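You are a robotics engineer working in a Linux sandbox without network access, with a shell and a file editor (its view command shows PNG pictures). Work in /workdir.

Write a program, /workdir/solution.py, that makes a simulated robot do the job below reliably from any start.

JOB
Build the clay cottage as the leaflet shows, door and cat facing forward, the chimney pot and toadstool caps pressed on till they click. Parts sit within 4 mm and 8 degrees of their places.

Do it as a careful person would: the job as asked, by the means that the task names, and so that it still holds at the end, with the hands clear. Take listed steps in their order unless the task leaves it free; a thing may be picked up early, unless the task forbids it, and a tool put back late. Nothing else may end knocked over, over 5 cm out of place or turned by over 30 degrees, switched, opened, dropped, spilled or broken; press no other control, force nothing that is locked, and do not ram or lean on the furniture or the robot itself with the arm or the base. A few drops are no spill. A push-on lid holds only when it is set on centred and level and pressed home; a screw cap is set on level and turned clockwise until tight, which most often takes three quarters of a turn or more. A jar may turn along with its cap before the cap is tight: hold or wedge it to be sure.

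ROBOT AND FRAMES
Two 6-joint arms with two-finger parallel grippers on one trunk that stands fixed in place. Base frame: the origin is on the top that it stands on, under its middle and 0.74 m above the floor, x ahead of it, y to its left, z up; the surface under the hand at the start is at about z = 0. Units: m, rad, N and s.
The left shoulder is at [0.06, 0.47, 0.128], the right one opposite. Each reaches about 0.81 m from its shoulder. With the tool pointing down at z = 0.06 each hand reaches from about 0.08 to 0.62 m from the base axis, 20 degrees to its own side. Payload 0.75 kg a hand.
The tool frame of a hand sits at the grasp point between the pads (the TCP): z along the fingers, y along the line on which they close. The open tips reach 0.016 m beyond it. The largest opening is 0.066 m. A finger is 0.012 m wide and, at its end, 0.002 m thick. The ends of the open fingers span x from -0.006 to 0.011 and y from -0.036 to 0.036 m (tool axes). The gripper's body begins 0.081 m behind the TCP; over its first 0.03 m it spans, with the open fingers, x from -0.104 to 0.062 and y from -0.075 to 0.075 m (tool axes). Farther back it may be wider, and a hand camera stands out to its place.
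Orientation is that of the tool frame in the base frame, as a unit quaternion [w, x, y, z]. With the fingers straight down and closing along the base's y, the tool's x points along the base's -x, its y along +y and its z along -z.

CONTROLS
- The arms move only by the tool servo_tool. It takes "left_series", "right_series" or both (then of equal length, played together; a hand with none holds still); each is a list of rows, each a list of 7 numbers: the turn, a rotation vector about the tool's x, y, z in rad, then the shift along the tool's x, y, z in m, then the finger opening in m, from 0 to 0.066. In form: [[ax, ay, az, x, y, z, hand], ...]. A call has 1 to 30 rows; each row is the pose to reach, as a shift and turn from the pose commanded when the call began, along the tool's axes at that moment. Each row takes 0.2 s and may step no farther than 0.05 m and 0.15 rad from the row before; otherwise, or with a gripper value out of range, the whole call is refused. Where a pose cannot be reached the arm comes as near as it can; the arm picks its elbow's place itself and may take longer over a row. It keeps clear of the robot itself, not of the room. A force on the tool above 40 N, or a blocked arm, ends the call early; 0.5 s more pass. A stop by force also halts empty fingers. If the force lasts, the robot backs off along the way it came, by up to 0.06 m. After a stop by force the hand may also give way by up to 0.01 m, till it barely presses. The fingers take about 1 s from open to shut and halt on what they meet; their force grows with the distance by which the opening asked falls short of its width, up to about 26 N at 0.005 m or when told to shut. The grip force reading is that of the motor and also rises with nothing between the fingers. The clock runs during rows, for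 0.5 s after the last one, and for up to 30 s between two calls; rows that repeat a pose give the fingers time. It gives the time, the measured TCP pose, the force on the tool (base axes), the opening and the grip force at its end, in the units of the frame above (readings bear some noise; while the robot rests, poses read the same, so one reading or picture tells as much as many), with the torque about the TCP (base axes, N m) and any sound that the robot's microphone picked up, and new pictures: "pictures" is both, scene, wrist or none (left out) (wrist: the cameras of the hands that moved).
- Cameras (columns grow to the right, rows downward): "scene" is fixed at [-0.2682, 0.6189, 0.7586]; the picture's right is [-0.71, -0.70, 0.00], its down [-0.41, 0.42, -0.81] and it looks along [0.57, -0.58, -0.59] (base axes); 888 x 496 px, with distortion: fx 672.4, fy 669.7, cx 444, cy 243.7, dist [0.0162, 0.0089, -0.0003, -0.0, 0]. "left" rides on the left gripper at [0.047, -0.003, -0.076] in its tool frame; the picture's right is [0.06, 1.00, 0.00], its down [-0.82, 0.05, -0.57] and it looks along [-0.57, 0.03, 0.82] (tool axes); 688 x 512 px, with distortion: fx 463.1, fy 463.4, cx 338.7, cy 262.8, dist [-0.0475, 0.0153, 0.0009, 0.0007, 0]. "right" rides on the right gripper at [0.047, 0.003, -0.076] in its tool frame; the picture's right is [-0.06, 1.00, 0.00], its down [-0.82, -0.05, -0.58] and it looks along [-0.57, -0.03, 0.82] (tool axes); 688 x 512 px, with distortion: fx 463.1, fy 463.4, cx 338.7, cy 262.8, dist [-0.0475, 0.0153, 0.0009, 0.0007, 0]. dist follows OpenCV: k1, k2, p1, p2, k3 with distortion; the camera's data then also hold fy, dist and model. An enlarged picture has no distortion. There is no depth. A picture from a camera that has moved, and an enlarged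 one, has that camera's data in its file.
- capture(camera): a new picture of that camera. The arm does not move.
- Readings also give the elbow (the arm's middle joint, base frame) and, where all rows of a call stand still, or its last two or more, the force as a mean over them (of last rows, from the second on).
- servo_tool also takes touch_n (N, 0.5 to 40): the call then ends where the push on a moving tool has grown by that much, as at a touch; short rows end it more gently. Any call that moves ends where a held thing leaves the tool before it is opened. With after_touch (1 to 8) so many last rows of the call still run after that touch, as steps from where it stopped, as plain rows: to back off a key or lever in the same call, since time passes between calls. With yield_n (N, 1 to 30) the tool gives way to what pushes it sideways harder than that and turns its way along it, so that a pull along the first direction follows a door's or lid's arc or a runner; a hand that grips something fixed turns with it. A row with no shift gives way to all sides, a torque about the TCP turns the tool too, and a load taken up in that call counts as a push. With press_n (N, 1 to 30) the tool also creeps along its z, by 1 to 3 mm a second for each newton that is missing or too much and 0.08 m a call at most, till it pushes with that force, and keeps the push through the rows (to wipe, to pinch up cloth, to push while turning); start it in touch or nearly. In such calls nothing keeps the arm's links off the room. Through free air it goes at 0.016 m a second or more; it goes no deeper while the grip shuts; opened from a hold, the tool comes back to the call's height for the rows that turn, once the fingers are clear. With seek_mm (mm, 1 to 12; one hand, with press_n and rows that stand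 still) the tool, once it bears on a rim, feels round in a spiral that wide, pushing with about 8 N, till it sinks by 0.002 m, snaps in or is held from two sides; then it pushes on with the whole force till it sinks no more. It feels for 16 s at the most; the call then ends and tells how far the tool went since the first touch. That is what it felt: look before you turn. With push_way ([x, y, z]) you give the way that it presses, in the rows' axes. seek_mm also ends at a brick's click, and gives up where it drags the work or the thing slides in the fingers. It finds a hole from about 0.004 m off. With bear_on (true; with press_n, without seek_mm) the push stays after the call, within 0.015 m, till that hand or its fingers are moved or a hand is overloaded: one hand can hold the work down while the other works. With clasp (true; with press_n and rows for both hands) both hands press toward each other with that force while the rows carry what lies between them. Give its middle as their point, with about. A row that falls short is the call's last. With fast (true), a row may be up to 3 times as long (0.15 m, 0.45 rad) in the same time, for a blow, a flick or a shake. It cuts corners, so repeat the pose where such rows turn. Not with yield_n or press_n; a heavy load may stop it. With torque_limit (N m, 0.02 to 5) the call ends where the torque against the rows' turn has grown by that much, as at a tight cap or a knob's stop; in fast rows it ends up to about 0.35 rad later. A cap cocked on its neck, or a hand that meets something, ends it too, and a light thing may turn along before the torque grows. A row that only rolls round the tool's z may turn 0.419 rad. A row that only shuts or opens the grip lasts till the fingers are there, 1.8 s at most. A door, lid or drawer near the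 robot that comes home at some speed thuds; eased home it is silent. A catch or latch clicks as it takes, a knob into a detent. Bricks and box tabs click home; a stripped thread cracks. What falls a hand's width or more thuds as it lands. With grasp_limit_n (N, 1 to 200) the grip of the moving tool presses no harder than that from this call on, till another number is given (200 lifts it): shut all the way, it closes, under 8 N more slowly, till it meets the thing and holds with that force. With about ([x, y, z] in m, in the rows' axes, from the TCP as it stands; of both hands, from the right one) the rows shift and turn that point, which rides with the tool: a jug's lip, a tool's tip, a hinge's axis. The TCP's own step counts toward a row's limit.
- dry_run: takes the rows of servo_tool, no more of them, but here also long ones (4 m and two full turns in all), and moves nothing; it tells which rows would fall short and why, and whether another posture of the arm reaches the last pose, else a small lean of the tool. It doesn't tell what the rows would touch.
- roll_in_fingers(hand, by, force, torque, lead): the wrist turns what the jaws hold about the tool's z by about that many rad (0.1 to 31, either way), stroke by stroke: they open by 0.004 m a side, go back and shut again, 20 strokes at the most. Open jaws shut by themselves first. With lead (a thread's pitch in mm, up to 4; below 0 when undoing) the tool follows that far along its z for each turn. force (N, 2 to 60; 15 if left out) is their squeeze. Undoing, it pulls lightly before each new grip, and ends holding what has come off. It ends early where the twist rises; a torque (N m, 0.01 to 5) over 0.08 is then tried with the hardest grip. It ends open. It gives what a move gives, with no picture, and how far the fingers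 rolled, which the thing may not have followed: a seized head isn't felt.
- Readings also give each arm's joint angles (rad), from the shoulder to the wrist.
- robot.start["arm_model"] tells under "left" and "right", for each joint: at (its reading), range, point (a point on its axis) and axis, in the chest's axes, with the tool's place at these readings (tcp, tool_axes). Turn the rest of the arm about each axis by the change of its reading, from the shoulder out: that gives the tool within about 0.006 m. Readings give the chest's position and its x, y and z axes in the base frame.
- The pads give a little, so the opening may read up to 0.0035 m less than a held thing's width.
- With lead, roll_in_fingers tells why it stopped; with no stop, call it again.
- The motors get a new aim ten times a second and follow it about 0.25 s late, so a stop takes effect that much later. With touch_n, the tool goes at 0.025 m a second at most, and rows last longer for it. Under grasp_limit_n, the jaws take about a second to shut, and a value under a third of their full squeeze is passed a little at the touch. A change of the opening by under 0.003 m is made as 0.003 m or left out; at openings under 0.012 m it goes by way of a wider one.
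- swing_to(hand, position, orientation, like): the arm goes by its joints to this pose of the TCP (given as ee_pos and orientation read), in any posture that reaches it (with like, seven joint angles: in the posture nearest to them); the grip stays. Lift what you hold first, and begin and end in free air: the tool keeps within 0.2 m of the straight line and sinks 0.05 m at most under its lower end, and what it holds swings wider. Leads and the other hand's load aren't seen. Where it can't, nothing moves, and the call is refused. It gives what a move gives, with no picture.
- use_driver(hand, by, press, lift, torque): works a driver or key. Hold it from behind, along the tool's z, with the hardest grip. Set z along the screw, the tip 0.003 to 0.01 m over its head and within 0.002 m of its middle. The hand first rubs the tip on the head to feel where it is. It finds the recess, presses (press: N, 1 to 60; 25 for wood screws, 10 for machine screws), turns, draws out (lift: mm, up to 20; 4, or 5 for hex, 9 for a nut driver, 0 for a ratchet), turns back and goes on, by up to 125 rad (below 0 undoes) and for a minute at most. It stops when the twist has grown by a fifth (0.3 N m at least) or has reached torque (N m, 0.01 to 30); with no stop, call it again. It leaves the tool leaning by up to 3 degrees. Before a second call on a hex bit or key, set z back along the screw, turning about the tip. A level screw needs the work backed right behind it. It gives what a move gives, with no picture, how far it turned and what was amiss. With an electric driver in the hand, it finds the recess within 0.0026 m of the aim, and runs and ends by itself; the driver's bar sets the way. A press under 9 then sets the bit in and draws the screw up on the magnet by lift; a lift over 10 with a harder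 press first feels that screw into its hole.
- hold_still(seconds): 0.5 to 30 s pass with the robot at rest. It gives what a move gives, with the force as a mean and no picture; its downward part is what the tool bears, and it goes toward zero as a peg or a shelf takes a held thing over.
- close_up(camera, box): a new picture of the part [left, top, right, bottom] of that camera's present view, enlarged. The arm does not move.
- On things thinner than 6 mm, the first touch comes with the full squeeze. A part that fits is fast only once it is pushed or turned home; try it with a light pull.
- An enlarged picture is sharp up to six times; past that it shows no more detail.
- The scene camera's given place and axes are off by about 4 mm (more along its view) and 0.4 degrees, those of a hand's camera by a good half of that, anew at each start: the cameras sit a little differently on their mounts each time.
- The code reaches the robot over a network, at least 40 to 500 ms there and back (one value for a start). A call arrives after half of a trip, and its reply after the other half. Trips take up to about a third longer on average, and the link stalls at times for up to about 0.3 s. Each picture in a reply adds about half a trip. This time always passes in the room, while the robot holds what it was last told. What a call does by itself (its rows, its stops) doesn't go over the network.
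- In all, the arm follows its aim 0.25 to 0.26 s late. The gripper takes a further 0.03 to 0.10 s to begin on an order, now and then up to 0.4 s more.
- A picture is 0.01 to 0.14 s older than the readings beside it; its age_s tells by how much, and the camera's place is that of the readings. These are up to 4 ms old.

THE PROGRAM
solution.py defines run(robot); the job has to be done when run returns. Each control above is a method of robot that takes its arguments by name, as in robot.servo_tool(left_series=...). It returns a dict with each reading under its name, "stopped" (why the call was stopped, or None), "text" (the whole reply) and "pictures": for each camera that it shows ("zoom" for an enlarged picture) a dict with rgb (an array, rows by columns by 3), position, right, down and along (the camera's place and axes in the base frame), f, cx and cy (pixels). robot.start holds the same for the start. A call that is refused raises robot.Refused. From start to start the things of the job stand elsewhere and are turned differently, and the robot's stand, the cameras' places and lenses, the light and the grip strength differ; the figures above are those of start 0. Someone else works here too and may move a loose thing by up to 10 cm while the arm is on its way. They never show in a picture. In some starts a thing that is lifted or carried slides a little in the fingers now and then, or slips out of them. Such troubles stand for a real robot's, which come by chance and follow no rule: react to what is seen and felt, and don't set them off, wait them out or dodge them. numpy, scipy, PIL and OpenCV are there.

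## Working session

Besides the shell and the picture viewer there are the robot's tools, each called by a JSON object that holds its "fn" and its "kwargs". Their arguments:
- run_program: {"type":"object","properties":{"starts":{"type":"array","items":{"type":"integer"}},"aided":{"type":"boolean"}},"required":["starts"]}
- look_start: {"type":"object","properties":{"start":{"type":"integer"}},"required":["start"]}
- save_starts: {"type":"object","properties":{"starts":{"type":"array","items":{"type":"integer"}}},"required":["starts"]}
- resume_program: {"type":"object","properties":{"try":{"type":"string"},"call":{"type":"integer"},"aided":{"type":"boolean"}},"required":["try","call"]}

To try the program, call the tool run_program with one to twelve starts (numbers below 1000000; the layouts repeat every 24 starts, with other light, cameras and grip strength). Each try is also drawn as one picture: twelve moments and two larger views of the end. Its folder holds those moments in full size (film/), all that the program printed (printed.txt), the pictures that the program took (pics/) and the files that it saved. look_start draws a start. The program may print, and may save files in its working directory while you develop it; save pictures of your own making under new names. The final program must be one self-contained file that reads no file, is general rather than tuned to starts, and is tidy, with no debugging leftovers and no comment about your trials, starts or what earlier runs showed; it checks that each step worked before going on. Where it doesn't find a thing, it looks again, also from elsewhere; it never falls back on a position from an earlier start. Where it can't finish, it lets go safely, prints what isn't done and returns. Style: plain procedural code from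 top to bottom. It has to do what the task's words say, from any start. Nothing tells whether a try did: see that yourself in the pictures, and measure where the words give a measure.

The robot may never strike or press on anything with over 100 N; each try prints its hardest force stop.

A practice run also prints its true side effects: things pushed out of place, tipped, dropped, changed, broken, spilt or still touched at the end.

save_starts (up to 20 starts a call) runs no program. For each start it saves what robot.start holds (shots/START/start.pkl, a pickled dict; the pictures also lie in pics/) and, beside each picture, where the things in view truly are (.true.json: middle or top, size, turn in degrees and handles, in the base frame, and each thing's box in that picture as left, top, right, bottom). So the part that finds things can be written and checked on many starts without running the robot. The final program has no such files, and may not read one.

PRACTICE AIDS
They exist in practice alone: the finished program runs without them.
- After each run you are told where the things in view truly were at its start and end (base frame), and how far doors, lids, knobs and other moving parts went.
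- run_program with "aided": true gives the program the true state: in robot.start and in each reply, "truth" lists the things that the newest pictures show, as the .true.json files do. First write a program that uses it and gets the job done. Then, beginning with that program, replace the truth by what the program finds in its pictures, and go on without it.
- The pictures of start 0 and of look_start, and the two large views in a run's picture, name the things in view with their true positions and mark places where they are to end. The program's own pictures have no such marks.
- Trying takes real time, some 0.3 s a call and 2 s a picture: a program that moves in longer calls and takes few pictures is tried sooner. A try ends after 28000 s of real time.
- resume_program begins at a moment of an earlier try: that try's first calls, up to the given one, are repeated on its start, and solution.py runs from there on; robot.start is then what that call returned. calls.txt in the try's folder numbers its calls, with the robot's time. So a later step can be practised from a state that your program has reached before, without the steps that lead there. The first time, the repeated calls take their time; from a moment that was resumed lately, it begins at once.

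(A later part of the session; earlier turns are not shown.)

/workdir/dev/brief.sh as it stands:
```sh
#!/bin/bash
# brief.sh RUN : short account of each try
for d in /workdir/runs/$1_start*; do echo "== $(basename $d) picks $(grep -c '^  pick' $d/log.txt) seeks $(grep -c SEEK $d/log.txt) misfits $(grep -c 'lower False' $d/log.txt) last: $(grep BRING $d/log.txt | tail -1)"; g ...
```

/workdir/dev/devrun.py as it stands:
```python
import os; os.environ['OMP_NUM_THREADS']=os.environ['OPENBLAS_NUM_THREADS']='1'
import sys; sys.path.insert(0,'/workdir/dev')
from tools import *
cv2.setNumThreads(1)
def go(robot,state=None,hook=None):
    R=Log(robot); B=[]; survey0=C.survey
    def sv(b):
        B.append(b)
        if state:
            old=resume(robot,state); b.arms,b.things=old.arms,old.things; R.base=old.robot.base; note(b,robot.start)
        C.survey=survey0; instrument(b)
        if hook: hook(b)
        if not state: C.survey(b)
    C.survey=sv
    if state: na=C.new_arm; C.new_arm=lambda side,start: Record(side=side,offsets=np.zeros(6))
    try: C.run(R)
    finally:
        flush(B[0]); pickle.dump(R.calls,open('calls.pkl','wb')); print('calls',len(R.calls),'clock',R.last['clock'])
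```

{"fn": "run_program", "kwargs": {"starts": [77,78,79,80,81,82,83,84,86,87,88,89]}}

```text
start 77: the program ran to its end; ended at 1352 s after 773 calls; force stops 0; side effects: none; picture: runs/038_start77/film.png
truly, at the start (base frame, m): cottage lawn middle [0.178, -0.155, 0.008], turned 180.0 degrees; battery tea light middle [0.061, 0.07, 0.018], turned 24.0 degrees; blue door wall middle [0.215, 0.054, 0.039], turned 0.0 degrees; window wall middle [0.215, 0.089, 0.039], turned 0.0 degrees; window wall middle [0.215, 0.123, 0.039], turned 0.0 degrees; window wall middle [0.215, 0.157, 0.039], turned 0.0 degrees; corner log middle [0.196, -0.296, 0.039], turned -90.0 degrees; corner log middle [0.196, -0.34, 0.039], turned -90.0 degrees; corner log middle [0.244, -0.296, 0.039], turned -90.0 degrees; corner log middle [0.244, -0.34, 0.039], turned -90.0 degrees; cottage roof middle [0.357, 0.111, 0.028], turned 50.0 degrees; toadstool stem middle [0.305, -0.242, 0.023], turned -93.0 degrees; toadstool stem middle [0.143, -0.269, 0.023], turned -105.0 degrees; picket fence middle [0.215, 0.225, 0.024], turned 0.0 degrees; picket fence middle [0.215, 0.191, 0.024], turned 0.0 degrees; cat figure middle [0.295, -0.308, 0.026], turned 174.0 degrees
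truly, at the end (base frame, m): cottage lawn middle [0.178, -0.155, 0.008], turned 180.0 degrees; blue door wall middle [0.203, -0.133, 0.039], turned 180.0 degrees; window wall middle [0.203, -0.206, 0.039], turned 0.0 degrees; window wall middle [0.167, -0.17, 0.039], turned -90.0 degrees; corner log middle [0.239, -0.135, 0.039], turned -136.0 degrees; corner log middle [0.167, -0.206, 0.039], turned -30.0 degrees; corner log middle [0.167, -0.134, 0.039], turned -122.0 degrees; cottage roof middle [0.204, -0.17, 0.094], turned 180.0 degrees; toadstool stem middle [0.118, -0.205, 0.028], turned 87.0 degrees; toadstool stem middle [0.106, -0.159, 0.028], turned -110.0 degrees; picket fence middle [0.162, -0.093, 0.024], turned 0.0 degrees; picket fence middle [0.244, -0.093, 0.024], turned 0.0 degrees; cat figure middle [0.11, -0.104, 0.031], turned -180.0 degrees; chimney pot middle [0.168, -0.2, 0.12], turned -44.0 degrees; toadstool cap middle [0.106, -0.159, 0.052], turned 82.0 degrees; toadstool cap middle [0.118, -0.205, 0.052], turned -103.0 degrees
The cottage is built.
calls 773 clock 1352.2

start 78: the program ran to its end; ended at 1407 s after 834 calls; force stops 0; side effects: none; picture: runs/038_start78/film.png
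truly, at the start (base frame, m): cottage lawn middle [0.345, -0.124, 0.008], turned -82.0 degrees; battery tea light middle [0.113, -0.049, 0.018], turned -54.0 degrees; blue door wall middle [0.215, 0.054, 0.039], turned 0.0 degrees; window wall middle [0.215, 0.089, 0.039], turned 0.0 degrees; window wall middle [0.215, 0.123, 0.039], turned 0.0 degrees; window wall middle [0.215, 0.157, 0.039], turned 0.0 degrees; corner log middle [0.196, -0.296, 0.039], turned -90.0 degrees; corner log middle [0.196, -0.34, 0.039], turned -90.0 degrees; corner log middle [0.244, -0.296, 0.039], turned -90.0 degrees; corner log middle [0.244, -0.34, 0.039], turned -90.0 degrees; cottage roof middle [0.371, 0.178, 0.028], turned -114.0 degrees; toadstool stem middle [0.337, -0.29, 0.023], turned -32.0 degrees; toadstool stem middle [0.393, -0.428, 0.023], turned 117.0 degrees; picket fence middle [0.215, 0.225, 0.024], turned 0.0 degrees; picket fence middle [0.215, 0.191, 0.024], turned 0.0 degrees; cat figure middle [0.283, -0.466, 0.026], turned 45.0 degrees
truly, at the end (base frame, m): cottage lawn middle [0.345, -0.124, 0.008], turned -82.0 degrees; blue door wall middle [0.32, -0.102, 0.039], turned -83.0 degrees; window wall middle [0.351, -0.061, 0.039], turned 8.0 degrees; corner log middle [0.387, -0.057, 0.039], turned -52.0 degrees; corner log middle [0.316, -0.067, 0.039], turned -127.0 degrees; corner log middle [0.325, -0.138, 0.039], turned -113.0 degrees; cottage roof middle [0.357, -0.097, 0.094], turned -82.0 degrees; picket fence middle [0.286, -0.148, 0.024], turned -82.0 degrees; picket fence middle [0.275, -0.067, 0.024], turned -82.0 degrees; cat figure middle [0.304, -0.198, 0.031], turned -81.0 degrees; chimney pot middle [0.391, -0.128, 0.12], turned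 98.0 degrees; toadstool cap middle [0.359, -0.195, 0.052], turned -51.0 degrees; button box middle [0.275, -0.651, 0.014], turned -85.0 degrees; magnet box middle [0.18, -0.651, 0.015], turned -94.0 degrees; address label middle [0.42, -0.706, 0.075], turned -90.0 degrees; label feeder middle [0.446, -0.706, 0.038], turned -90.0 degrees
The cottage is built.
calls 834 clock 1406.6

start 79: the program ran to its end; ended at 1155 s after 739 calls; force stops 0; side effects: none; picture: runs/038_start79/film.png
truly, at the start (base frame, m): cottage lawn middle [0.286, -0.109, 0.008], turned -89.0 degrees; battery tea light middle [0.493, 0.159, 0.018], turned 115.0 degrees; blue door wall middle [0.265, 0.054, 0.039], turned 0.0 degrees; window wall middle [0.265, 0.089, 0.039], turned 0.0 degrees; window wall middle [0.265, 0.123, 0.039], turned 0.0 degrees; window wall middle [0.265, 0.157, 0.039], turned 0.0 degrees; corner log middle [0.246, -0.296, 0.039], turned -90.0 degrees; corner log middle [0.246, -0.34, 0.039], turned -90.0 degrees; corner log middle [0.294, -0.296, 0.039], turned -90.0 degrees; corner log middle [0.294, -0.34, 0.039], turned -90.0 degrees; cottage roof middle [0.387, 0.089, 0.028], turned -83.0 degrees; toadstool stem middle [0.326, -0.444, 0.023], turned -18.0 degrees; toadstool stem middle [0.429, -0.263, 0.023], turned 114.0 degrees; picket fence middle [0.265, 0.225, 0.024], turned 0.0 degrees; picket fence middle [0.265, 0.191, 0.024], turned 0.0 degrees; cat figure middle [0.44, -0.097, 0.026], turned -175.0 degrees
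truly, at the end (base frame, m): cottage lawn middle [0.286, -0.109, 0.008], turned -89.0 degrees; battery tea light middle [0.301, -0.084, 0.023], turned 120.0 degrees; blue door wall middle [0.263, -0.084, 0.039], turned -90.0 degrees; window wall middle [0.336, -0.083, 0.039], turned -89.0 degrees; window wall middle [0.3, -0.047, 0.039], turned 1.0 degrees; window wall middle [0.301, -0.12, 0.039], turned 1.0 degrees; corner log middle [0.336, -0.046, 0.039], turned -44.0 degrees; corner log middle [0.264, -0.048, 0.039], turned -134.0 degrees; corner log middle [0.265, -0.121, 0.039], turned -119.0 degrees; cottage roof middle [0.301, -0.083, 0.094], turned -89.0 degrees; picket fence middle [0.224, -0.126, 0.024], turned -89.0 degrees; picket fence middle [0.223, -0.044, 0.024], turned -89.0 degrees; cat figure middle [0.237, -0.177, 0.031], turned -88.0 degrees; chimney pot middle [0.331, -0.119, 0.12], turned -74.0 degrees; toadstool cap middle [0.291, -0.181, 0.052], turned -124.0 degrees; toadstool cap middle [0.337, -0.167, 0.052], turned 134.0 degrees
The cottage is built.
calls 739 clock 1155.1

start 80: the program ran to its end; ended at 1130 s after 713 calls; force stops 0; side effects: none; picture: runs/038_start80/film.png
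truly, at the start (base frame, m): cottage lawn middle [0.36, -0.224, 0.008], turned -105.0 degrees; battery tea light middle [0.333, 0.141, 0.018], turned 165.0 degrees; blue door wall middle [0.215, -0.046, 0.039], turned 0.0 degrees; window wall middle [0.215, -0.011, 0.039], turned 0.0 degrees; window wall middle [0.215, 0.023, 0.039], turned 0.0 degrees; window wall middle [0.215, 0.057, 0.039], turned 0.0 degrees; corner log middle [0.196, -0.396, 0.039], turned -90.0 degrees; corner log middle [0.196, -0.44, 0.039], turned -90.0 degrees; corner log middle [0.244, -0.396, 0.039], turned -90.0 degrees; corner log middle [0.244, -0.44, 0.039], turned -90.0 degrees; cottage roof middle [0.348, 0.02, 0.028], turned -58.0 degrees; toadstool stem middle [0.302, -0.367, 0.023], turned 109.0 degrees; toadstool stem middle [0.187, -0.269, 0.023], turned -140.0 degrees; picket fence middle [0.215, 0.125, 0.024], turned 0.0 degrees; cat figure middle [0.13, -0.236, 0.026], turned 128.0 degrees; chimney pot middle [0.338, -0.442, 0.009], turned -150.0 degrees
truly, at the end (base frame, m): cottage lawn middle [0.36, -0.224, 0.008], turned -105.0 degrees; battery tea light middle [0.381, -0.204, 0.023], turned -106.0 degrees; blue door wall middle [0.345, -0.194, 0.039], turned -105.0 degrees; window wall middle [0.39, -0.169, 0.039], turned -15.0 degrees; window wall middle [0.371, -0.238, 0.039], turned -15.0 degrees; corner log middle [0.425, -0.178, 0.039], turned -46.0 degrees; corner log middle [0.355, -0.16, 0.039], turned 60.0 degrees; corner log middle [0.407, -0.248, 0.039], turned -60.0 degrees; corner log middle [0.337, -0.229, 0.039], turned 30.0 degrees; cottage roof middle [0.381, -0.204, 0.094], turned -106.0 degrees; toadstool stem middle [0.393, -0.294,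 0.028], turned 72.0 degrees; toadstool stem middle [0.345, -0.294, 0.028], turned -158.0 degrees; picket fence middle [0.296, -0.223, 0.024], turned -105.0 degrees; picket fence middle [0.317, -0.144, 0.024], turned -105.0 degrees; cat figure middle [0.294, -0.276, 0.031], turned -105.0 degrees; chimney pot middle [0.401, -0.247, 0.12], turned -90.0 degrees
The cottage is built.
calls 713 clock 1129.5

start 81: the program ran to its end; ended at 1312 s after 723 calls; force stops 0; side effects: none; picture: runs/038_start81/film.png
truly, at the start (base frame, m): cottage lawn middle [0.237, -0.121, 0.008], turned -93.0 degrees; battery tea light middle [0.402, -0.168, 0.018], turned -164.0 degrees; blue door wall middle [0.215, 0.054, 0.039], turned 0.0 degrees; window wall middle [0.215, 0.089, 0.039], turned 0.0 degrees; window wall middle [0.215, 0.123, 0.039], turned 0.0 degrees; window wall middle [0.215, 0.157, 0.039], turned 0.0 degrees; corner log middle [0.196, -0.296, 0.039], turned -90.0 degrees; corner log middle [0.196, -0.34, 0.039], turned -90.0 degrees; corner log middle [0.244, -0.296, 0.039], turned -90.0 degrees; corner log middle [0.244, -0.34, 0.039], turned -90.0 degrees; cottage roof middle [0.375, 0.126, 0.028], turned 174.0 degrees; toadstool stem middle [0.086, -0.138, 0.023], turned 104.0 degrees; toadstool stem middle [0.334, -0.301, 0.023], turned -84.0 degrees; picket fence middle [0.215, 0.225, 0.024], turned 0.0 degrees; picket fence middle [0.215, 0.191, 0.024], turned 0.0 degrees; cat figure middle [0.405, -0.353, 0.026], turned -109.0 degrees
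truly, at the end (base frame, m): cottage lawn middle [0.236, -0.121, 0.008], turned -93.0 degrees; battery tea light middle [0.252, -0.097, 0.023], turned -133.0 degrees; blue door wall middle [0.216, -0.095, 0.039], turned -93.0 degrees; window wall middle [0.289, -0.098, 0.039], turned -93.0 degrees; window wall middle [0.254, -0.061, 0.039], turned -3.0 degrees; window wall middle [0.25, -0.133, 0.039], turned -3.0 degrees; corner log middle [0.29, -0.063, 0.039], turned -48.0 degrees; corner log middle [0.219, -0.059, 0.039], turned -138.0 degrees; corner log middle [0.215, -0.131, 0.039], turned -123.0 degrees; cottage roof middle [0.254, -0.096, 0.094], turned -93.0 degrees; picket fence middle [0.173, -0.133, 0.024], turned -93.0 degrees; picket fence middle [0.178, -0.051, 0.024], turned -93.0 degrees; cat figure middle [0.182, -0.186, 0.031], turned -93.0 degrees; chimney pot middle [0.282, -0.134, 0.12], turned -78.0 degrees; toadstool cap middle [0.236, -0.193, 0.052], turned -176.0 degrees; toadstool cap middle [0.283, -0.183, 0.052], turned 62.0 degrees
The cottage is built.
calls 723 clock 1312.0

start 82: the program ran to its end; ended at 1576 s after 868 calls; force stops 0; side effects: none; picture: runs/038_start82/film.png
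truly, at the start (base frame, m): cottage lawn middle [0.318, -0.099, 0.008], turned 90.0 degrees; battery tea light middle [0.108, 0.156, 0.018], turned 131.0 degrees; blue door wall middle [0.215, 0.054, 0.039], turned 0.0 degrees; window wall middle [0.215, 0.089, 0.039], turned 0.0 degrees; window wall middle [0.215, 0.123, 0.039], turned 0.0 degrees; window wall middle [0.215, 0.157, 0.039], turned 0.0 degrees; corner log middle [0.196, -0.296, 0.039], turned -90.0 degrees; corner log middle [0.196, -0.34, 0.039], turned -90.0 degrees; corner log middle [0.244, -0.296, 0.039], turned -90.0 degrees; corner log middle [0.244, -0.34, 0.039], turned -90.0 degrees; cottage roof middle [0.366, 0.2, 0.028], turned 112.0 degrees; toadstool stem middle [0.131, -0.154, 0.023], turned 32.0 degrees; toadstool stem middle [0.319, -0.293, 0.023], turned 64.0 degrees; picket fence middle [0.215, 0.225, 0.024], turned 0.0 degrees; picket fence middle [0.215, 0.191, 0.024], turned 0.0 degrees; cat figure middle [0.381, -0.249, 0.026], turned -88.0 degrees
truly, at the end (base frame, m): cottage lawn middle [0.317, -0.099, 0.008], turned 90.0 degrees; battery tea light middle [0.303, -0.124, 0.023], turned 91.0 degrees; blue door wall middle [0.34, -0.124, 0.039], turned 90.0 degrees; window wall middle [0.267, -0.124, 0.039], turned -90.0 degrees; window wall middle [0.302, -0.16, 0.039], turned 0.0 degrees; window wall middle [0.302, -0.088, 0.039], turned 0.0 degrees; corner log middle [0.266, -0.16, 0.039], turned -60.0 degrees; corner log middle [0.266, -0.088, 0.039], turned -79.0 degrees; corner log middle [0.339, -0.088, 0.039], turned -120.0 degrees; cottage roof middle [0.303, -0.123, 0.094], turned 90.0 degrees; toadstool stem middle [0.268, -0.039, 0.028], turned -23.0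 degrees; toadstool stem middle [0.314, -0.027, 0.028], turned -115.0 degrees; picket fence middle [0.379, -0.083, 0.024], turned 90.0 degrees; cat figure middle [0.368, -0.031, 0.031], turned 91.0 degrees; chimney pot middle [0.273, -0.087, 0.12], turned 180.0 degrees; toadstool cap middle [0.314, -0.027, 0.052], turned -131.0 degrees
The cottage is built.
calls 868 clock 1575.9

start 83: the program ran to its end; ended at 1395 s after 828 calls; force stops 0; side effects: none; picture: runs/038_start83/film.png
truly, at the start (base frame, m): cottage lawn middle [0.305, -0.115, 0.008], turned 104.0 degrees; battery tea light middle [0.054, 0.264, 0.018], turned 78.0 degrees; blue door wall middle [0.215, 0.054, 0.039], turned 0.0 degrees; window wall middle [0.215, 0.089, 0.039], turned 0.0 degrees; window wall middle [0.215, 0.123, 0.039], turned 0.0 degrees; window wall middle [0.215, 0.157, 0.039], turned 0.0 degrees; corner log middle [0.196, -0.296, 0.039], turned -90.0 degrees; corner log middle [0.196, -0.34, 0.039], turned -90.0 degrees; corner log middle [0.244, -0.296, 0.039], turned -90.0 degrees; corner log middle [0.244, -0.34, 0.039], turned -90.0 degrees; cottage roof middle [0.399, 0.154, 0.028], turned 178.0 degrees; toadstool stem middle [0.327, -0.357, 0.023], turned 135.0 degrees; toadstool stem middle [0.158, -0.2, 0.023], turned 3.0 degrees; picket fence middle [0.215, 0.225, 0.024], turned 0.0 degrees; picket fence middle [0.215, 0.191, 0.024], turned 0.0 degrees; cat figure middle [0.404, -0.499, 0.026], turned 160.0 degrees
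truly, at the end (base frame, m): cottage lawn middle [0.305, -0.115, 0.008], turned 104.0 degrees; battery tea light middle [0.296, -0.144, 0.023], turned -11.0 degrees; blue door wall middle [0.333, -0.134, 0.039], turned 105.0 degrees; window wall middle [0.305, -0.178, 0.039], turned 14.0 degrees; window wall middle [0.287, -0.109, 0.039], turned 14.0 degrees; corner log middle [0.27, -0.187, 0.039], turned -46.0 degrees; corner log middle [0.252, -0.117, 0.039], turned -76.0 degrees; corner log middle [0.323, -0.1, 0.039], turned -121.0 degrees; cottage roof middle [0.296, -0.144, 0.094], turned 104.0 degrees; toadstool stem middle [0.242, -0.07, 0.028], turned -71.0 degrees; toadstool stem middle [0.283, -0.047, 0.028], turned -52.0 degrees; picket fence middle [0.361, -0.085, 0.024], turned 104.0 degrees; picket fence middle [0.381, -0.164, 0.024], turned 104.0 degrees; cat figure middle [0.337, -0.038, 0.031], turned 104.0 degrees; chimney pot middle [0.258, -0.117, 0.12], turned 180.0 degrees; toadstool cap middle [0.242, -0.07, 0.052], turned 90.0 degrees
The cottage is built.
calls 828 clock 1394.8

start 84: the program ran to its end; ended at 1122 s after 718 calls; force stops 0; side effects: none; picture: runs/038_start84/film.png
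truly, at the start (base frame, m): cottage lawn middle [0.177, -0.144, 0.008], turned -97.0 degrees; battery tea light middle [0.111, 0.229, 0.018], turned -30.0 degrees; blue door wall middle [0.215, 0.004, 0.039], turned 0.0 degrees; window wall middle [0.215, 0.039, 0.039], turned 0.0 degrees; window wall middle [0.215, 0.073, 0.039], turned 0.0 degrees; window wall middle [0.215, 0.107, 0.039], turned 0.0 degrees; corner log middle [0.196, -0.346, 0.039], turned -90.0 degrees; corner log middle [0.196, -0.39, 0.039], turned -90.0 degrees; corner log middle [0.244, -0.346, 0.039], turned -90.0 degrees; corner log middle [0.244, -0.39, 0.039], turned -90.0 degrees; cottage roof middle [0.391, 0.114, 0.028], turned 3.0 degrees; toadstool stem middle [0.336, -0.442, 0.023], turned -171.0 degrees; toadstool stem middle [0.276, -0.494, 0.023], turned -167.0 degrees; picket fence middle [0.215, 0.175, 0.024], turned 0.0 degrees; picket fence middle [0.215, 0.141, 0.024], turned 0.0 degrees; cat figure middle [0.426, -0.173, 0.026], turned -14.0 degrees
truly, at the end (base frame, m): cottage lawn middle [0.177, -0.144, 0.008], turned -97.0 degrees; blue door wall middle [0.158, -0.117, 0.039], turned -97.0 degrees; window wall middle [0.199, -0.085, 0.039], turned -7.0 degrees; corner log middle [0.235, -0.09, 0.039], turned -37.0 degrees; corner log middle [0.163, -0.081, 0.039], turned 23.0 degrees; corner log middle [0.155, -0.153, 0.039], turned -127.0 degrees; cottage roof middle [0.194, -0.121, 0.094], turned -97.0 degrees; picket fence middle [0.113, -0.152, 0.024], turned -97.0 degrees; picket fence middle [0.123, -0.071, 0.024], turned 83.0 degrees; cat figure middle [0.119, -0.205, 0.031], turned -97.0 degrees; chimney pot middle [0.22, -0.16, 0.12], turned -51.0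 degrees; toadstool cap middle [0.219, -0.209, 0.052], turned 68.0 degrees; toadstool cap middle [0.173, -0.216, 0.052], turned 59.0 degrees; orange t-shirt middle [0.288, 0.535, 0.022], its own corners (two of the hem, then the upper outer ends) [[0.338, 0.559, 0.003], [0.284, 0.529, 0.002], [0.256, 0.597, 0.001], [0.332, 0.42, 0.002]], the middle of its top edge [0.243, 0.5, 0.002], 22% lying open; button box middle [0.275, -0.701, 0.014], turned -85.0 degrees; magnet box middle [0.18, -0.701, 0.015], turned -94.0 degrees
The cottage is built.
calls 718 clock 1121.5

start 86: the program ran to its end; ended at 1239 s after 757 calls; force stops 0; side effects: none; picture: runs/038_start86/film.png
truly, at the start (base frame, m): cottage lawn middle [0.298, -0.113, 0.008], turned -2.0 degrees; battery tea light middle [0.055, 0.26, 0.018], turned -64.0 degrees; blue door wall middle [0.215, 0.054, 0.039], turned 0.0 degrees; window wall middle [0.215, 0.089, 0.039], turned 0.0 degrees; window wall middle [0.215, 0.123, 0.039], turned 0.0 degrees; window wall middle [0.215, 0.157, 0.039], turned 0.0 degrees; corner log middle [0.196, -0.296, 0.039], turned -90.0 degrees; corner log middle [0.196, -0.34, 0.039], turned -90.0 degrees; corner log middle [0.244, -0.296, 0.039], turned -90.0 degrees; corner log middle [0.244, -0.34, 0.039], turned -90.0 degrees; cottage roof middle [0.325, 0.115, 0.028], turned -100.0 degrees; toadstool stem middle [0.322, -0.317, 0.023], turned -131.0 degrees; toadstool stem middle [0.276, -0.233, 0.023], turned 179.0 degrees; picket fence middle [0.215, 0.225, 0.024], turned 0.0 degrees; picket fence middle [0.215, 0.191, 0.024], turned 0.0 degrees; cat figure middle [0.339, -0.417, 0.026], turned 52.0 degrees
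truly, at the end (base frame, m): cottage lawn middle [0.298, -0.114, 0.008], turned -2.0 degrees; battery tea light middle [0.273, -0.097, 0.023], turned -75.0 degrees; window wall middle [0.274, -0.062, 0.039], turned -2.0 degrees; window wall middle [0.237, -0.096, 0.039], turned -92.0 degrees; corner log middle [0.239, -0.061, 0.039], turned -47.0 degrees; corner log middle [0.236, -0.133, 0.039], turned -123.0 degrees; corner log middle [0.31, -0.063, 0.039], turned -92.0 degrees; cottage roof middle [0.273, -0.098, 0.094], turned -2.0 degrees; toadstool stem middle [0.36, -0.066, 0.028], turned -161.0 degrees; picket fence middle [0.312, -0.176, 0.024], turned -2.0 degrees; picket fence middle [0.23, -0.174, 0.024], turned -2.0 degrees; cat figure middle [0.364, -0.166, 0.031], turned -2.0 degrees; chimney pot middle [0.31, -0.069, 0.12], turned 56.0 degrees; toadstool cap middle [0.36, -0.066, 0.052], turned 101.0 degrees; toadstool cap middle [0.37, -0.112, 0.052], turned 139.0 degrees; orange t-shirt middle [0.288, 0.585, 0.022], its own corners (two of the hem, then the upper outer ends) [[0.338, 0.609, 0.003], [0.284, 0.579, 0.002], [0.255, 0.647, 0.001], [0.332, 0.47, 0.002]], the middle of its top edge [0.243, 0.55, 0.002], 22% lying open
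The cottage is built.
calls 757 clock 1238.7

start 87: the program ran to its end; ended at 1345 s after 776 calls; force stops 0; side effects: none; picture: runs/038_start87/film.png
truly, at the start (base frame, m): cottage lawn middle [0.223, -0.088, 0.008], turned 13.0 degrees; battery tea light middle [0.321, 0.084, 0.018], turned 3.0 degrees; blue door wall middle [0.215, 0.054, 0.039], turned 0.0 degrees; window wall middle [0.215, 0.089, 0.039], turned 0.0 degrees; window wall middle [0.215, 0.123, 0.039], turned 0.0 degrees; window wall middle [0.215, 0.157, 0.039], turned 0.0 degrees; corner log middle [0.196, -0.296, 0.039], turned -90.0 degrees; corner log middle [0.196, -0.34, 0.039], turned -90.0 degrees; corner log middle [0.244, -0.296, 0.039], turned -90.0 degrees; corner log middle [0.244, -0.34, 0.039], turned -90.0 degrees; cottage roof middle [0.441, 0.22, 0.028], turned 144.0 degrees; toadstool stem middle [0.314, -0.448, 0.023], turned -95.0 degrees; toadstool stem middle [0.273, -0.22, 0.023], turned -62.0 degrees; picket fence middle [0.215, 0.225, 0.024], turned 0.0 degrees; picket fence middle [0.215, 0.191, 0.024], turned 0.0 degrees; cat figure middle [0.338, -0.24, 0.026], turned -100.0 degrees
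truly, at the end (base frame, m): cottage lawn middle [0.223, -0.088, 0.008], turned 13.0 degrees; battery tea light middle [0.195, -0.078, 0.023], turned 49.0 degrees; blue door wall middle [0.203, -0.115, 0.039], turned 13.0 degrees; window wall middle [0.187, -0.043, 0.039], turned -167.0 degrees; window wall middle [0.16, -0.086, 0.039], turned -77.0 degrees; window wall middle [0.231, -0.071, 0.039], turned -77.0 degrees; corner log middle [0.152, -0.051, 0.039], turned -32.0 degrees; corner log middle [0.222, -0.036, 0.039], turned -77.0 degrees; corner log middle [0.238, -0.106, 0.039], turned -122.0 degrees; cottage roof middle [0.194, -0.078, 0.094], turned 13.0 degrees; toadstool stem middle [0.292, -0.068, 0.028], turned 126.0 degrees; toadstool stem middle [0.27, -0.025, 0.028], turned -33.0 degrees; picket fence middle [0.252, -0.145, 0.024], turned 13.0 degrees; picket fence middle [0.172, -0.163, 0.024], turned 13.0 degrees; cat figure middle [0.3, -0.122, 0.031], turned 13.0 degrees; chimney pot middle [0.223, -0.041, 0.12], turned -124.0 degrees
The cottage is built.
calls 776 clock 1345.0

start 88: the program ran to its end; ended at 1329 s after 822 calls; force stops 0; side effects: none; picture: runs/038_start88/film.png
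truly, at the start (base frame, m): cottage lawn middle [0.261, -0.157, 0.008], turned 145.0 degrees; battery tea light middle [0.428, 0.131, 0.018], turned -36.0 degrees; blue door wall middle [0.265, 0.004, 0.039], turned 0.0 degrees; window wall middle [0.265, 0.039, 0.039], turned 0.0 degrees; window wall middle [0.265, 0.073, 0.039], turned 0.0 degrees; window wall middle [0.265, 0.107, 0.039], turned 0.0 degrees; corner log middle [0.246, -0.346, 0.039], turned -90.0 degrees; corner log middle [0.246, -0.39, 0.039], turned -90.0 degrees; corner log middle [0.294, -0.346, 0.039], turned -90.0 degrees; corner log middle [0.294, -0.39, 0.039], turned -90.0 degrees; cottage roof middle [0.379, 0.243, 0.028], turned 61.0 degrees; toadstool stem middle [0.219, -0.48, 0.023], turned -46.0 degrees; toadstool stem middle [0.441, -0.083, 0.023], turned 175.0 degrees; picket fence middle [0.265, 0.175, 0.024], turned 0.0 degrees; picket fence middle [0.265, 0.141, 0.024], turned 0.0 degrees; cat figure middle [0.437, -0.17, 0.026], turned -85.0 degrees
truly, at the end (base frame, m): cottage lawn middle [0.261, -0.157, 0.008], turned 145.0 degrees; blue door wall middle [0.294, -0.153, 0.039], turned 145.0 degrees; window wall middle [0.252, -0.213, 0.039], turned -35.0 degrees; corner log middle [0.282, -0.233, 0.039], turned -20.0 degrees; corner log middle [0.323, -0.174, 0.039], turned -156.0 degrees; corner log middle [0.223, -0.192, 0.039], turned -81.0 degrees; corner log middle [0.264, -0.133, 0.039], turned -95.0 degrees; cottage roof middle [0.272, -0.185, 0.094], turned 145.0 degrees; toadstool stem middle [0.183, -0.163, 0.028], turned 103.0 degrees; picket fence middle [0.283, -0.096, 0.024], turned -35.0 degrees; picket fence middle [0.35, -0.144, 0.024], turned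 -35.0 degrees; cat figure middle [0.234, -0.076, 0.031], turned 145.0 degrees; chimney pot middle [0.225, -0.189, 0.12], turned -169.0 degrees; toadstool cap middle [0.2, -0.118, 0.052], turned 172.0 degrees; toadstool cap middle [0.183, -0.163, 0.052], turned 25.0 degrees; orange t-shirt middle [0.338, 0.535, 0.022], its own corners (two of the hem, then the upper outer ends) [[0.388, 0.559, 0.003], [0.334, 0.529, 0.002], [0.306, 0.597, 0.001], [0.382, 0.42, 0.002]], the middle of its top edge [0.293, 0.5, 0.002], 22% lying open
The cottage is built.
calls 822 clock 1329.4

start 89: the program ran to its end; ended at 1389 s after 788 calls; force stops 0; side effects: none; picture: runs/038_start89/film.png
truly, at the start (base frame, m): cottage lawn middle [0.178, -0.155, 0.008], turned 71.0 degrees; battery tea light middle [0.394, 0.147, 0.018], turned -118.0 degrees; blue door wall middle [0.265, 0.004, 0.039], turned 0.0 degrees; window wall middle [0.265, 0.039, 0.039], turned 0.0 degrees; window wall middle [0.265, 0.073, 0.039], turned 0.0 degrees; window wall middle [0.265, 0.107, 0.039], turned 0.0 degrees; corner log middle [0.246, -0.346, 0.039], turned -90.0 degrees; corner log middle [0.246, -0.39, 0.039], turned -90.0 degrees; corner log middle [0.294, -0.346, 0.039], turned -90.0 degrees; corner log middle [0.294, -0.39, 0.039], turned -90.0 degrees; cottage roof middle [0.429, -0.195, 0.028], turned -84.0 degrees; toadstool stem middle [0.521, -0.451, 0.023], turned -94.0 degrees; toadstool stem middle [0.297, -0.316, 0.023], turned -134.0 degrees; picket fence middle [0.265, 0.175, 0.024], turned 0.0 degrees; picket fence middle [0.265, 0.141, 0.024], turned 0.0 degrees; cat figure middle [0.383, -0.442, 0.026], turned -75.0 degrees
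truly, at the end (base frame, m): cottage lawn middle [0.178, -0.155, 0.008], turned 71.0 degrees; battery tea light middle [0.156, -0.174, 0.023], turned -111.0 degrees; blue door wall middle [0.191, -0.187, 0.039], turned 71.0 degrees; window wall middle [0.122, -0.163, 0.039], turned 71.0 degrees; window wall middle [0.144, -0.208, 0.039], turned 161.0 degrees; window wall middle [0.168, -0.14, 0.039], turned 161.0 degrees; corner log middle [0.111, -0.197, 0.039], turned 26.0 degrees; corner log middle [0.179, -0.22, 0.039], turned -79.0 degrees; corner log middle [0.133, -0.129, 0.039], turned -50.0 degrees; corner log middle [0.201, -0.152, 0.039], turned -139.0 degrees; cottage roof middle [0.156, -0.175, 0.094], turned 71.0 degrees; toadstool stem middle [0.15, -0.082, 0.028], turned 99.0 degrees; toadstool stem middle [0.197, -0.086, 0.028], turned 176.0 degrees; picket fence middle [0.243, -0.16, 0.024], turned 71.0 degrees; cat figure middle [0.248, -0.107, 0.031], turned 72.0 degrees; chimney pot middle [0.139, -0.131, 0.12], turned 176.0 degrees
The cottage is built.
calls 788 clock 1388.5
```

```bash
cd /workdir; bash dev/brief.sh 038 600; ls runs/038_start77; cat solution.py | head
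```

```text
== 038_start77 picks 21 seeks 0 misfits 0 last: BRING ['fence'] #741
#381 wall may have slid in fingers;#393 something is in way of wall;#453 roof may have slid in fingers;

The cottage is built.
calls 773 clock 1352.2
== 038_start78 picks 23 seeks 0 misfits 0 last: BRING ['fence'] #795

The cottage is built.
calls 834 clock 1406.6
== 038_start79 picks 20 seeks 0 misfits 0 last: BRING ['fence'] #694

The cottage is built.
calls 739 clock 1155.1
== 038_start80 picks 19 seeks 0 misfits 0 last: BRING ['fence'] #677

The cottage is built.
calls 713 clock 1129.5
== 038_start81 picks 21 seeks 0 misfits 0 last: BRING ['fence'] #684

The cottage is built.
calls 723 clock 1312.0
== 038_start82 picks 25 seeks 1 misfits 0 last: BRING ['fence'] #829

The cottage is built.
calls 868 clock 1575.9
== 038_start83 picks 25 seeks 0 misfits 0 last: BRING ['fence'] #779
#32 light is not where it was;  find light #33 t=75;

The cottage is built.
calls 828 clock 1394.8
== 038_start84 picks 19 seeks 0 misfits 0 last: BRING ['fence'] #674
#419 pot may have slid in fingers;

The cottage is built.
calls 718 clock 1121.5
== 038_start86 picks 21 seeks 0 misfits 0 last: BRING ['fence'] #722
#403 pot may have slid in fingers;#438 pot may have slid in fingers;

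The cottage is built.
calls 757 clock 1238.7
== 038_start87 picks 22 seeks 0 misfits 0 last: BRING ['fence'] #736
#187 door may have slid in fingers;#333 roof may have slid in fingers;#426 pot is not where it was;  find pot #427 t=729;#450 pot may have slid in fingers;

The cottage is built.
calls 776 clock 1345.0
== 038_start88 picks 24 seeks 0 misfits 0 last: BRING ['fence'] #783

The cottage is built.
calls 822 clock 1329.4
== 038_start89 picks 23 seeks 0 misfits 0 last: BRING ['fence'] #741
#219 door may have slid in fingers;#453 something keeps fingers from pot;

The cottage is built.
calls 788 clock 1388.5
calls.pkl
calls.txt
film
film.png
log.txt
ov
pics
printed.txt
solution.py
st
import sys; sys.path.insert(0,'/workdir/dev')
import devrun
def run(robot): devrun.go(robot)
```

View /workdir/runs/038_start87/film.png

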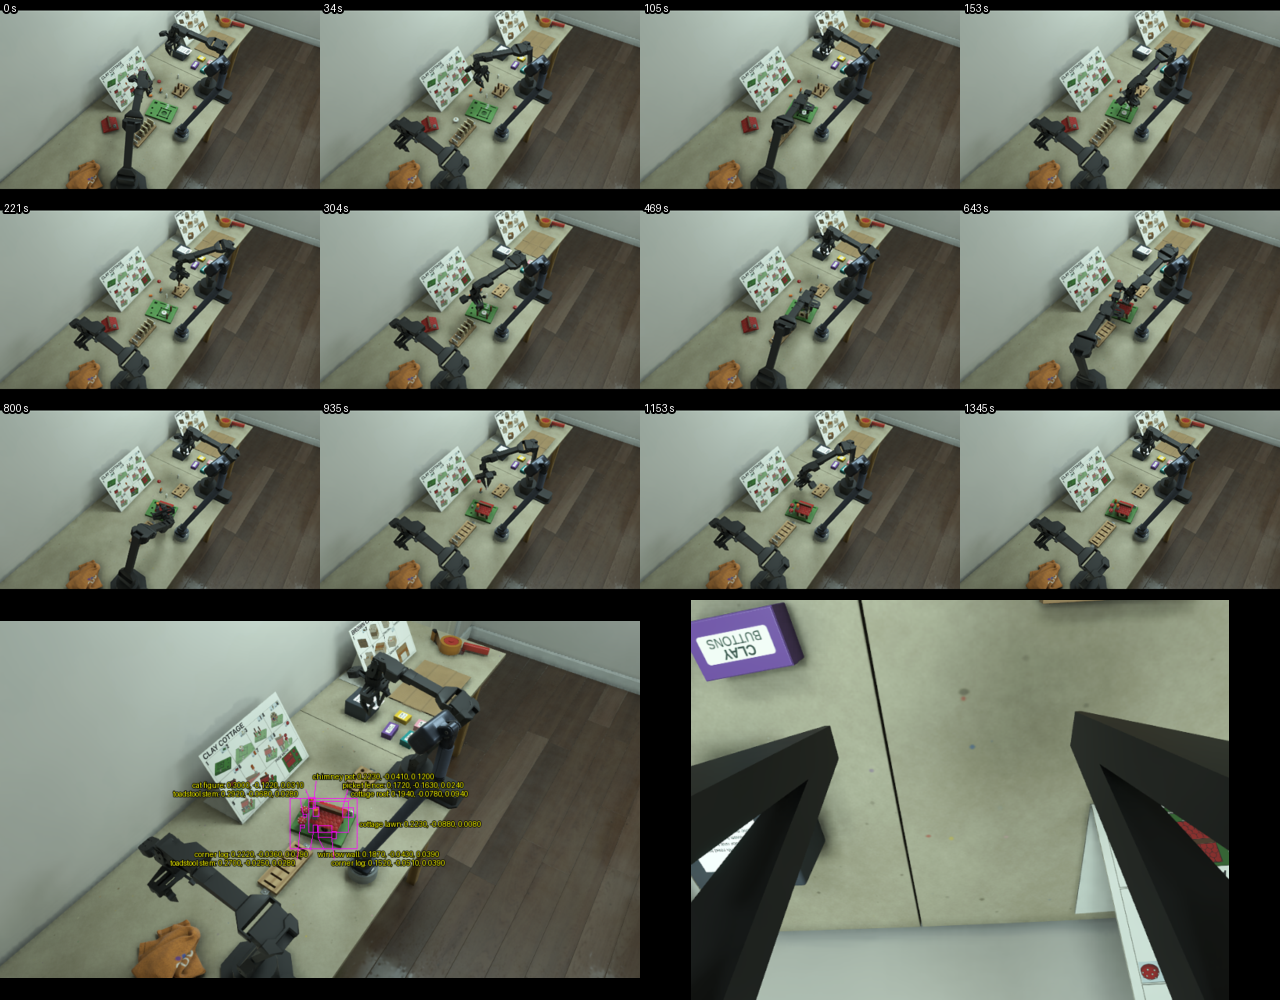

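```bash
cd /workdir; df -h . | tail -1; cat src/build.py; ls src; for f in src/[1-8]*.py; do echo "$f: head=[$(head -c 60 $f | head -2 | tr '\n' '|')] tail=[$(tail -c 30 $f | tr '\n' '|')]"; done; cat dev/ed.py; grep -n "#" dev/cottage.py | cut -c1-170
```

```text
/dev/vda        252G   26G   56G  32% /
import glob,os
d=os.path.dirname(os.path.abspath(__file__))
open(d+'/../dev/cottage.py','w').write(''.join(open(f).read() for f in sorted(glob.glob(d+'/[0-9]_*.py'))).rstrip()+'\n')
1_geometry.py
2_shapes.py
3_vision.py
4_arms.py
5_world.py
6_plans.py
7_handling.py
8_job.py
build.py
src/1_geometry.py: head=["""Builds the clay cottage of the leaflet with two arms and ] tail=[) @ turn("y", np.pi - tilt)|||]
src/2_shapes.py: head=[# ----------------------------------------------------------] tail=[   }|||KINDS = make_kinds()|||]
src/3_vision.py: head=[# ----------------------------------------------------------] tail=[(matches) if matches else 0.0|]
src/4_arms.py: head=[# ----------------------------------------------------------] tail=["])), "table": view.table})|||]
src/5_world.py: head=[# ----------------------------------------------------------] tail=[)) @ fit.pose, place, False|||]
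src/6_plans.py: head=[# ----------------------------------------------------------] tail=[the " + arm.side + " hand")|||]
src/7_handling.py: head=[# ----------------------------------------------------------] tail=[    confirm(bench, arm, part)|]
src/8_job.py: head=[# ----------------------------------------------------------] tail=[heck")|    clear_hands(bench)|]
def sub(path,a,b,cnt=1):
    path='/workdir/src/'+[f for f in __import__('os').listdir('/workdir/src') if f.startswith(str(path))][0]
    s=open(path).read(); assert a in s,(path,a); open(path,'w').write(s.replace(a,b,cnt))
def redef(path,name,text):
    import re
    path='/workdir/src/'+[f for f in __import__('os').listdir('/workdir/src') if f.startswith(str(path))][0]
    s=open(path).read(); a=s.index('def '+name+'('); m=re.search(r'\n\n\n(?=\S)|\n*\Z',s[a:]); 
    open(path,'w').write(s[:a]+text.strip('\n')+s[a+m.start():])
30:# ---------------------------------------------------------------- poses
92:# ---------------------------------------------------------------- arm kinematics
145:# ---------------------------------------------------------------- shapes
230:PINCH = np.array([3.8, 0, 16]) * MM  # the middle between the very tips of the fingers
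231:PAD_OVERHANG = 1.5 * MM  # how much longer than this the fingers look from the side
234:# ---------------------------------------------------------------- the kit
328:# ---------------------------------------------------------------- fitting shapes to a picture
330:# For each colour, against that of the table: the middle and the spread of log(red / green) and of
331:# log(blue / green), and the range of log(brightness).
530:# ---------------------------------------------------------------- the arms
533:STIFFNESS = np.array([265, 265, 223, 100, 100, 100])  # N m / rad
666:# ---------------------------------------------------------------- the things on the table
669:CAMERA_SCATTER = spread(0.5, 0.5, 0.5, 0.15, 0.15, 0.15)  # of a calibrated camera from one pose to the next
670:SEATED = spread(1, 1, 1, 1.5, 1.5, 1.5)  # of a part about a roomy seat
671:SNUG = spread(0.4, 0.4, 0.3, 0.6, 0.6, 0.6)  # of a part about its seat in the cottage
672:STEADY = (0.35, 0.15, 0.35, 0.3, 0.4, 0.3)  # the deviations of a part that has not moved in the fingers
1060:# ---------------------------------------------------------------- parts that have fallen
1170:# ---------------------------------------------------------------- grips and free ways
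1186:TAKING_GAP, LEAVING_GAP = 0.012, 0.008  # how much wider than a part the fingers open
1205:SPARE_GRIPS = {  # for a part that lies awkwardly or has fallen over
1222:# The controller keeps a hand off the arms' feet and the trunk: a point of the tool, one of the robot, and their least distance.
1430:# ---------------------------------------------------------------- taking stock
1433:# Where each camera looks to see its side of the table: x, y, distance, heading and tilt.
1547:# ---------------------------------------------------------------- picking and placing
1549:PRESSING = {"pot": (0.026, 0.013), "cap": (0.0168, 0.006)}  # the height at which the fingertips bear, and their opening
1550:OTHER_WAYS = {  # turns about its middle after which a part looks much the same from afar
1874:# ---------------------------------------------------------------- the job
1876:# The leaflet's order, in three stages. The cottage is looked over after each.
```

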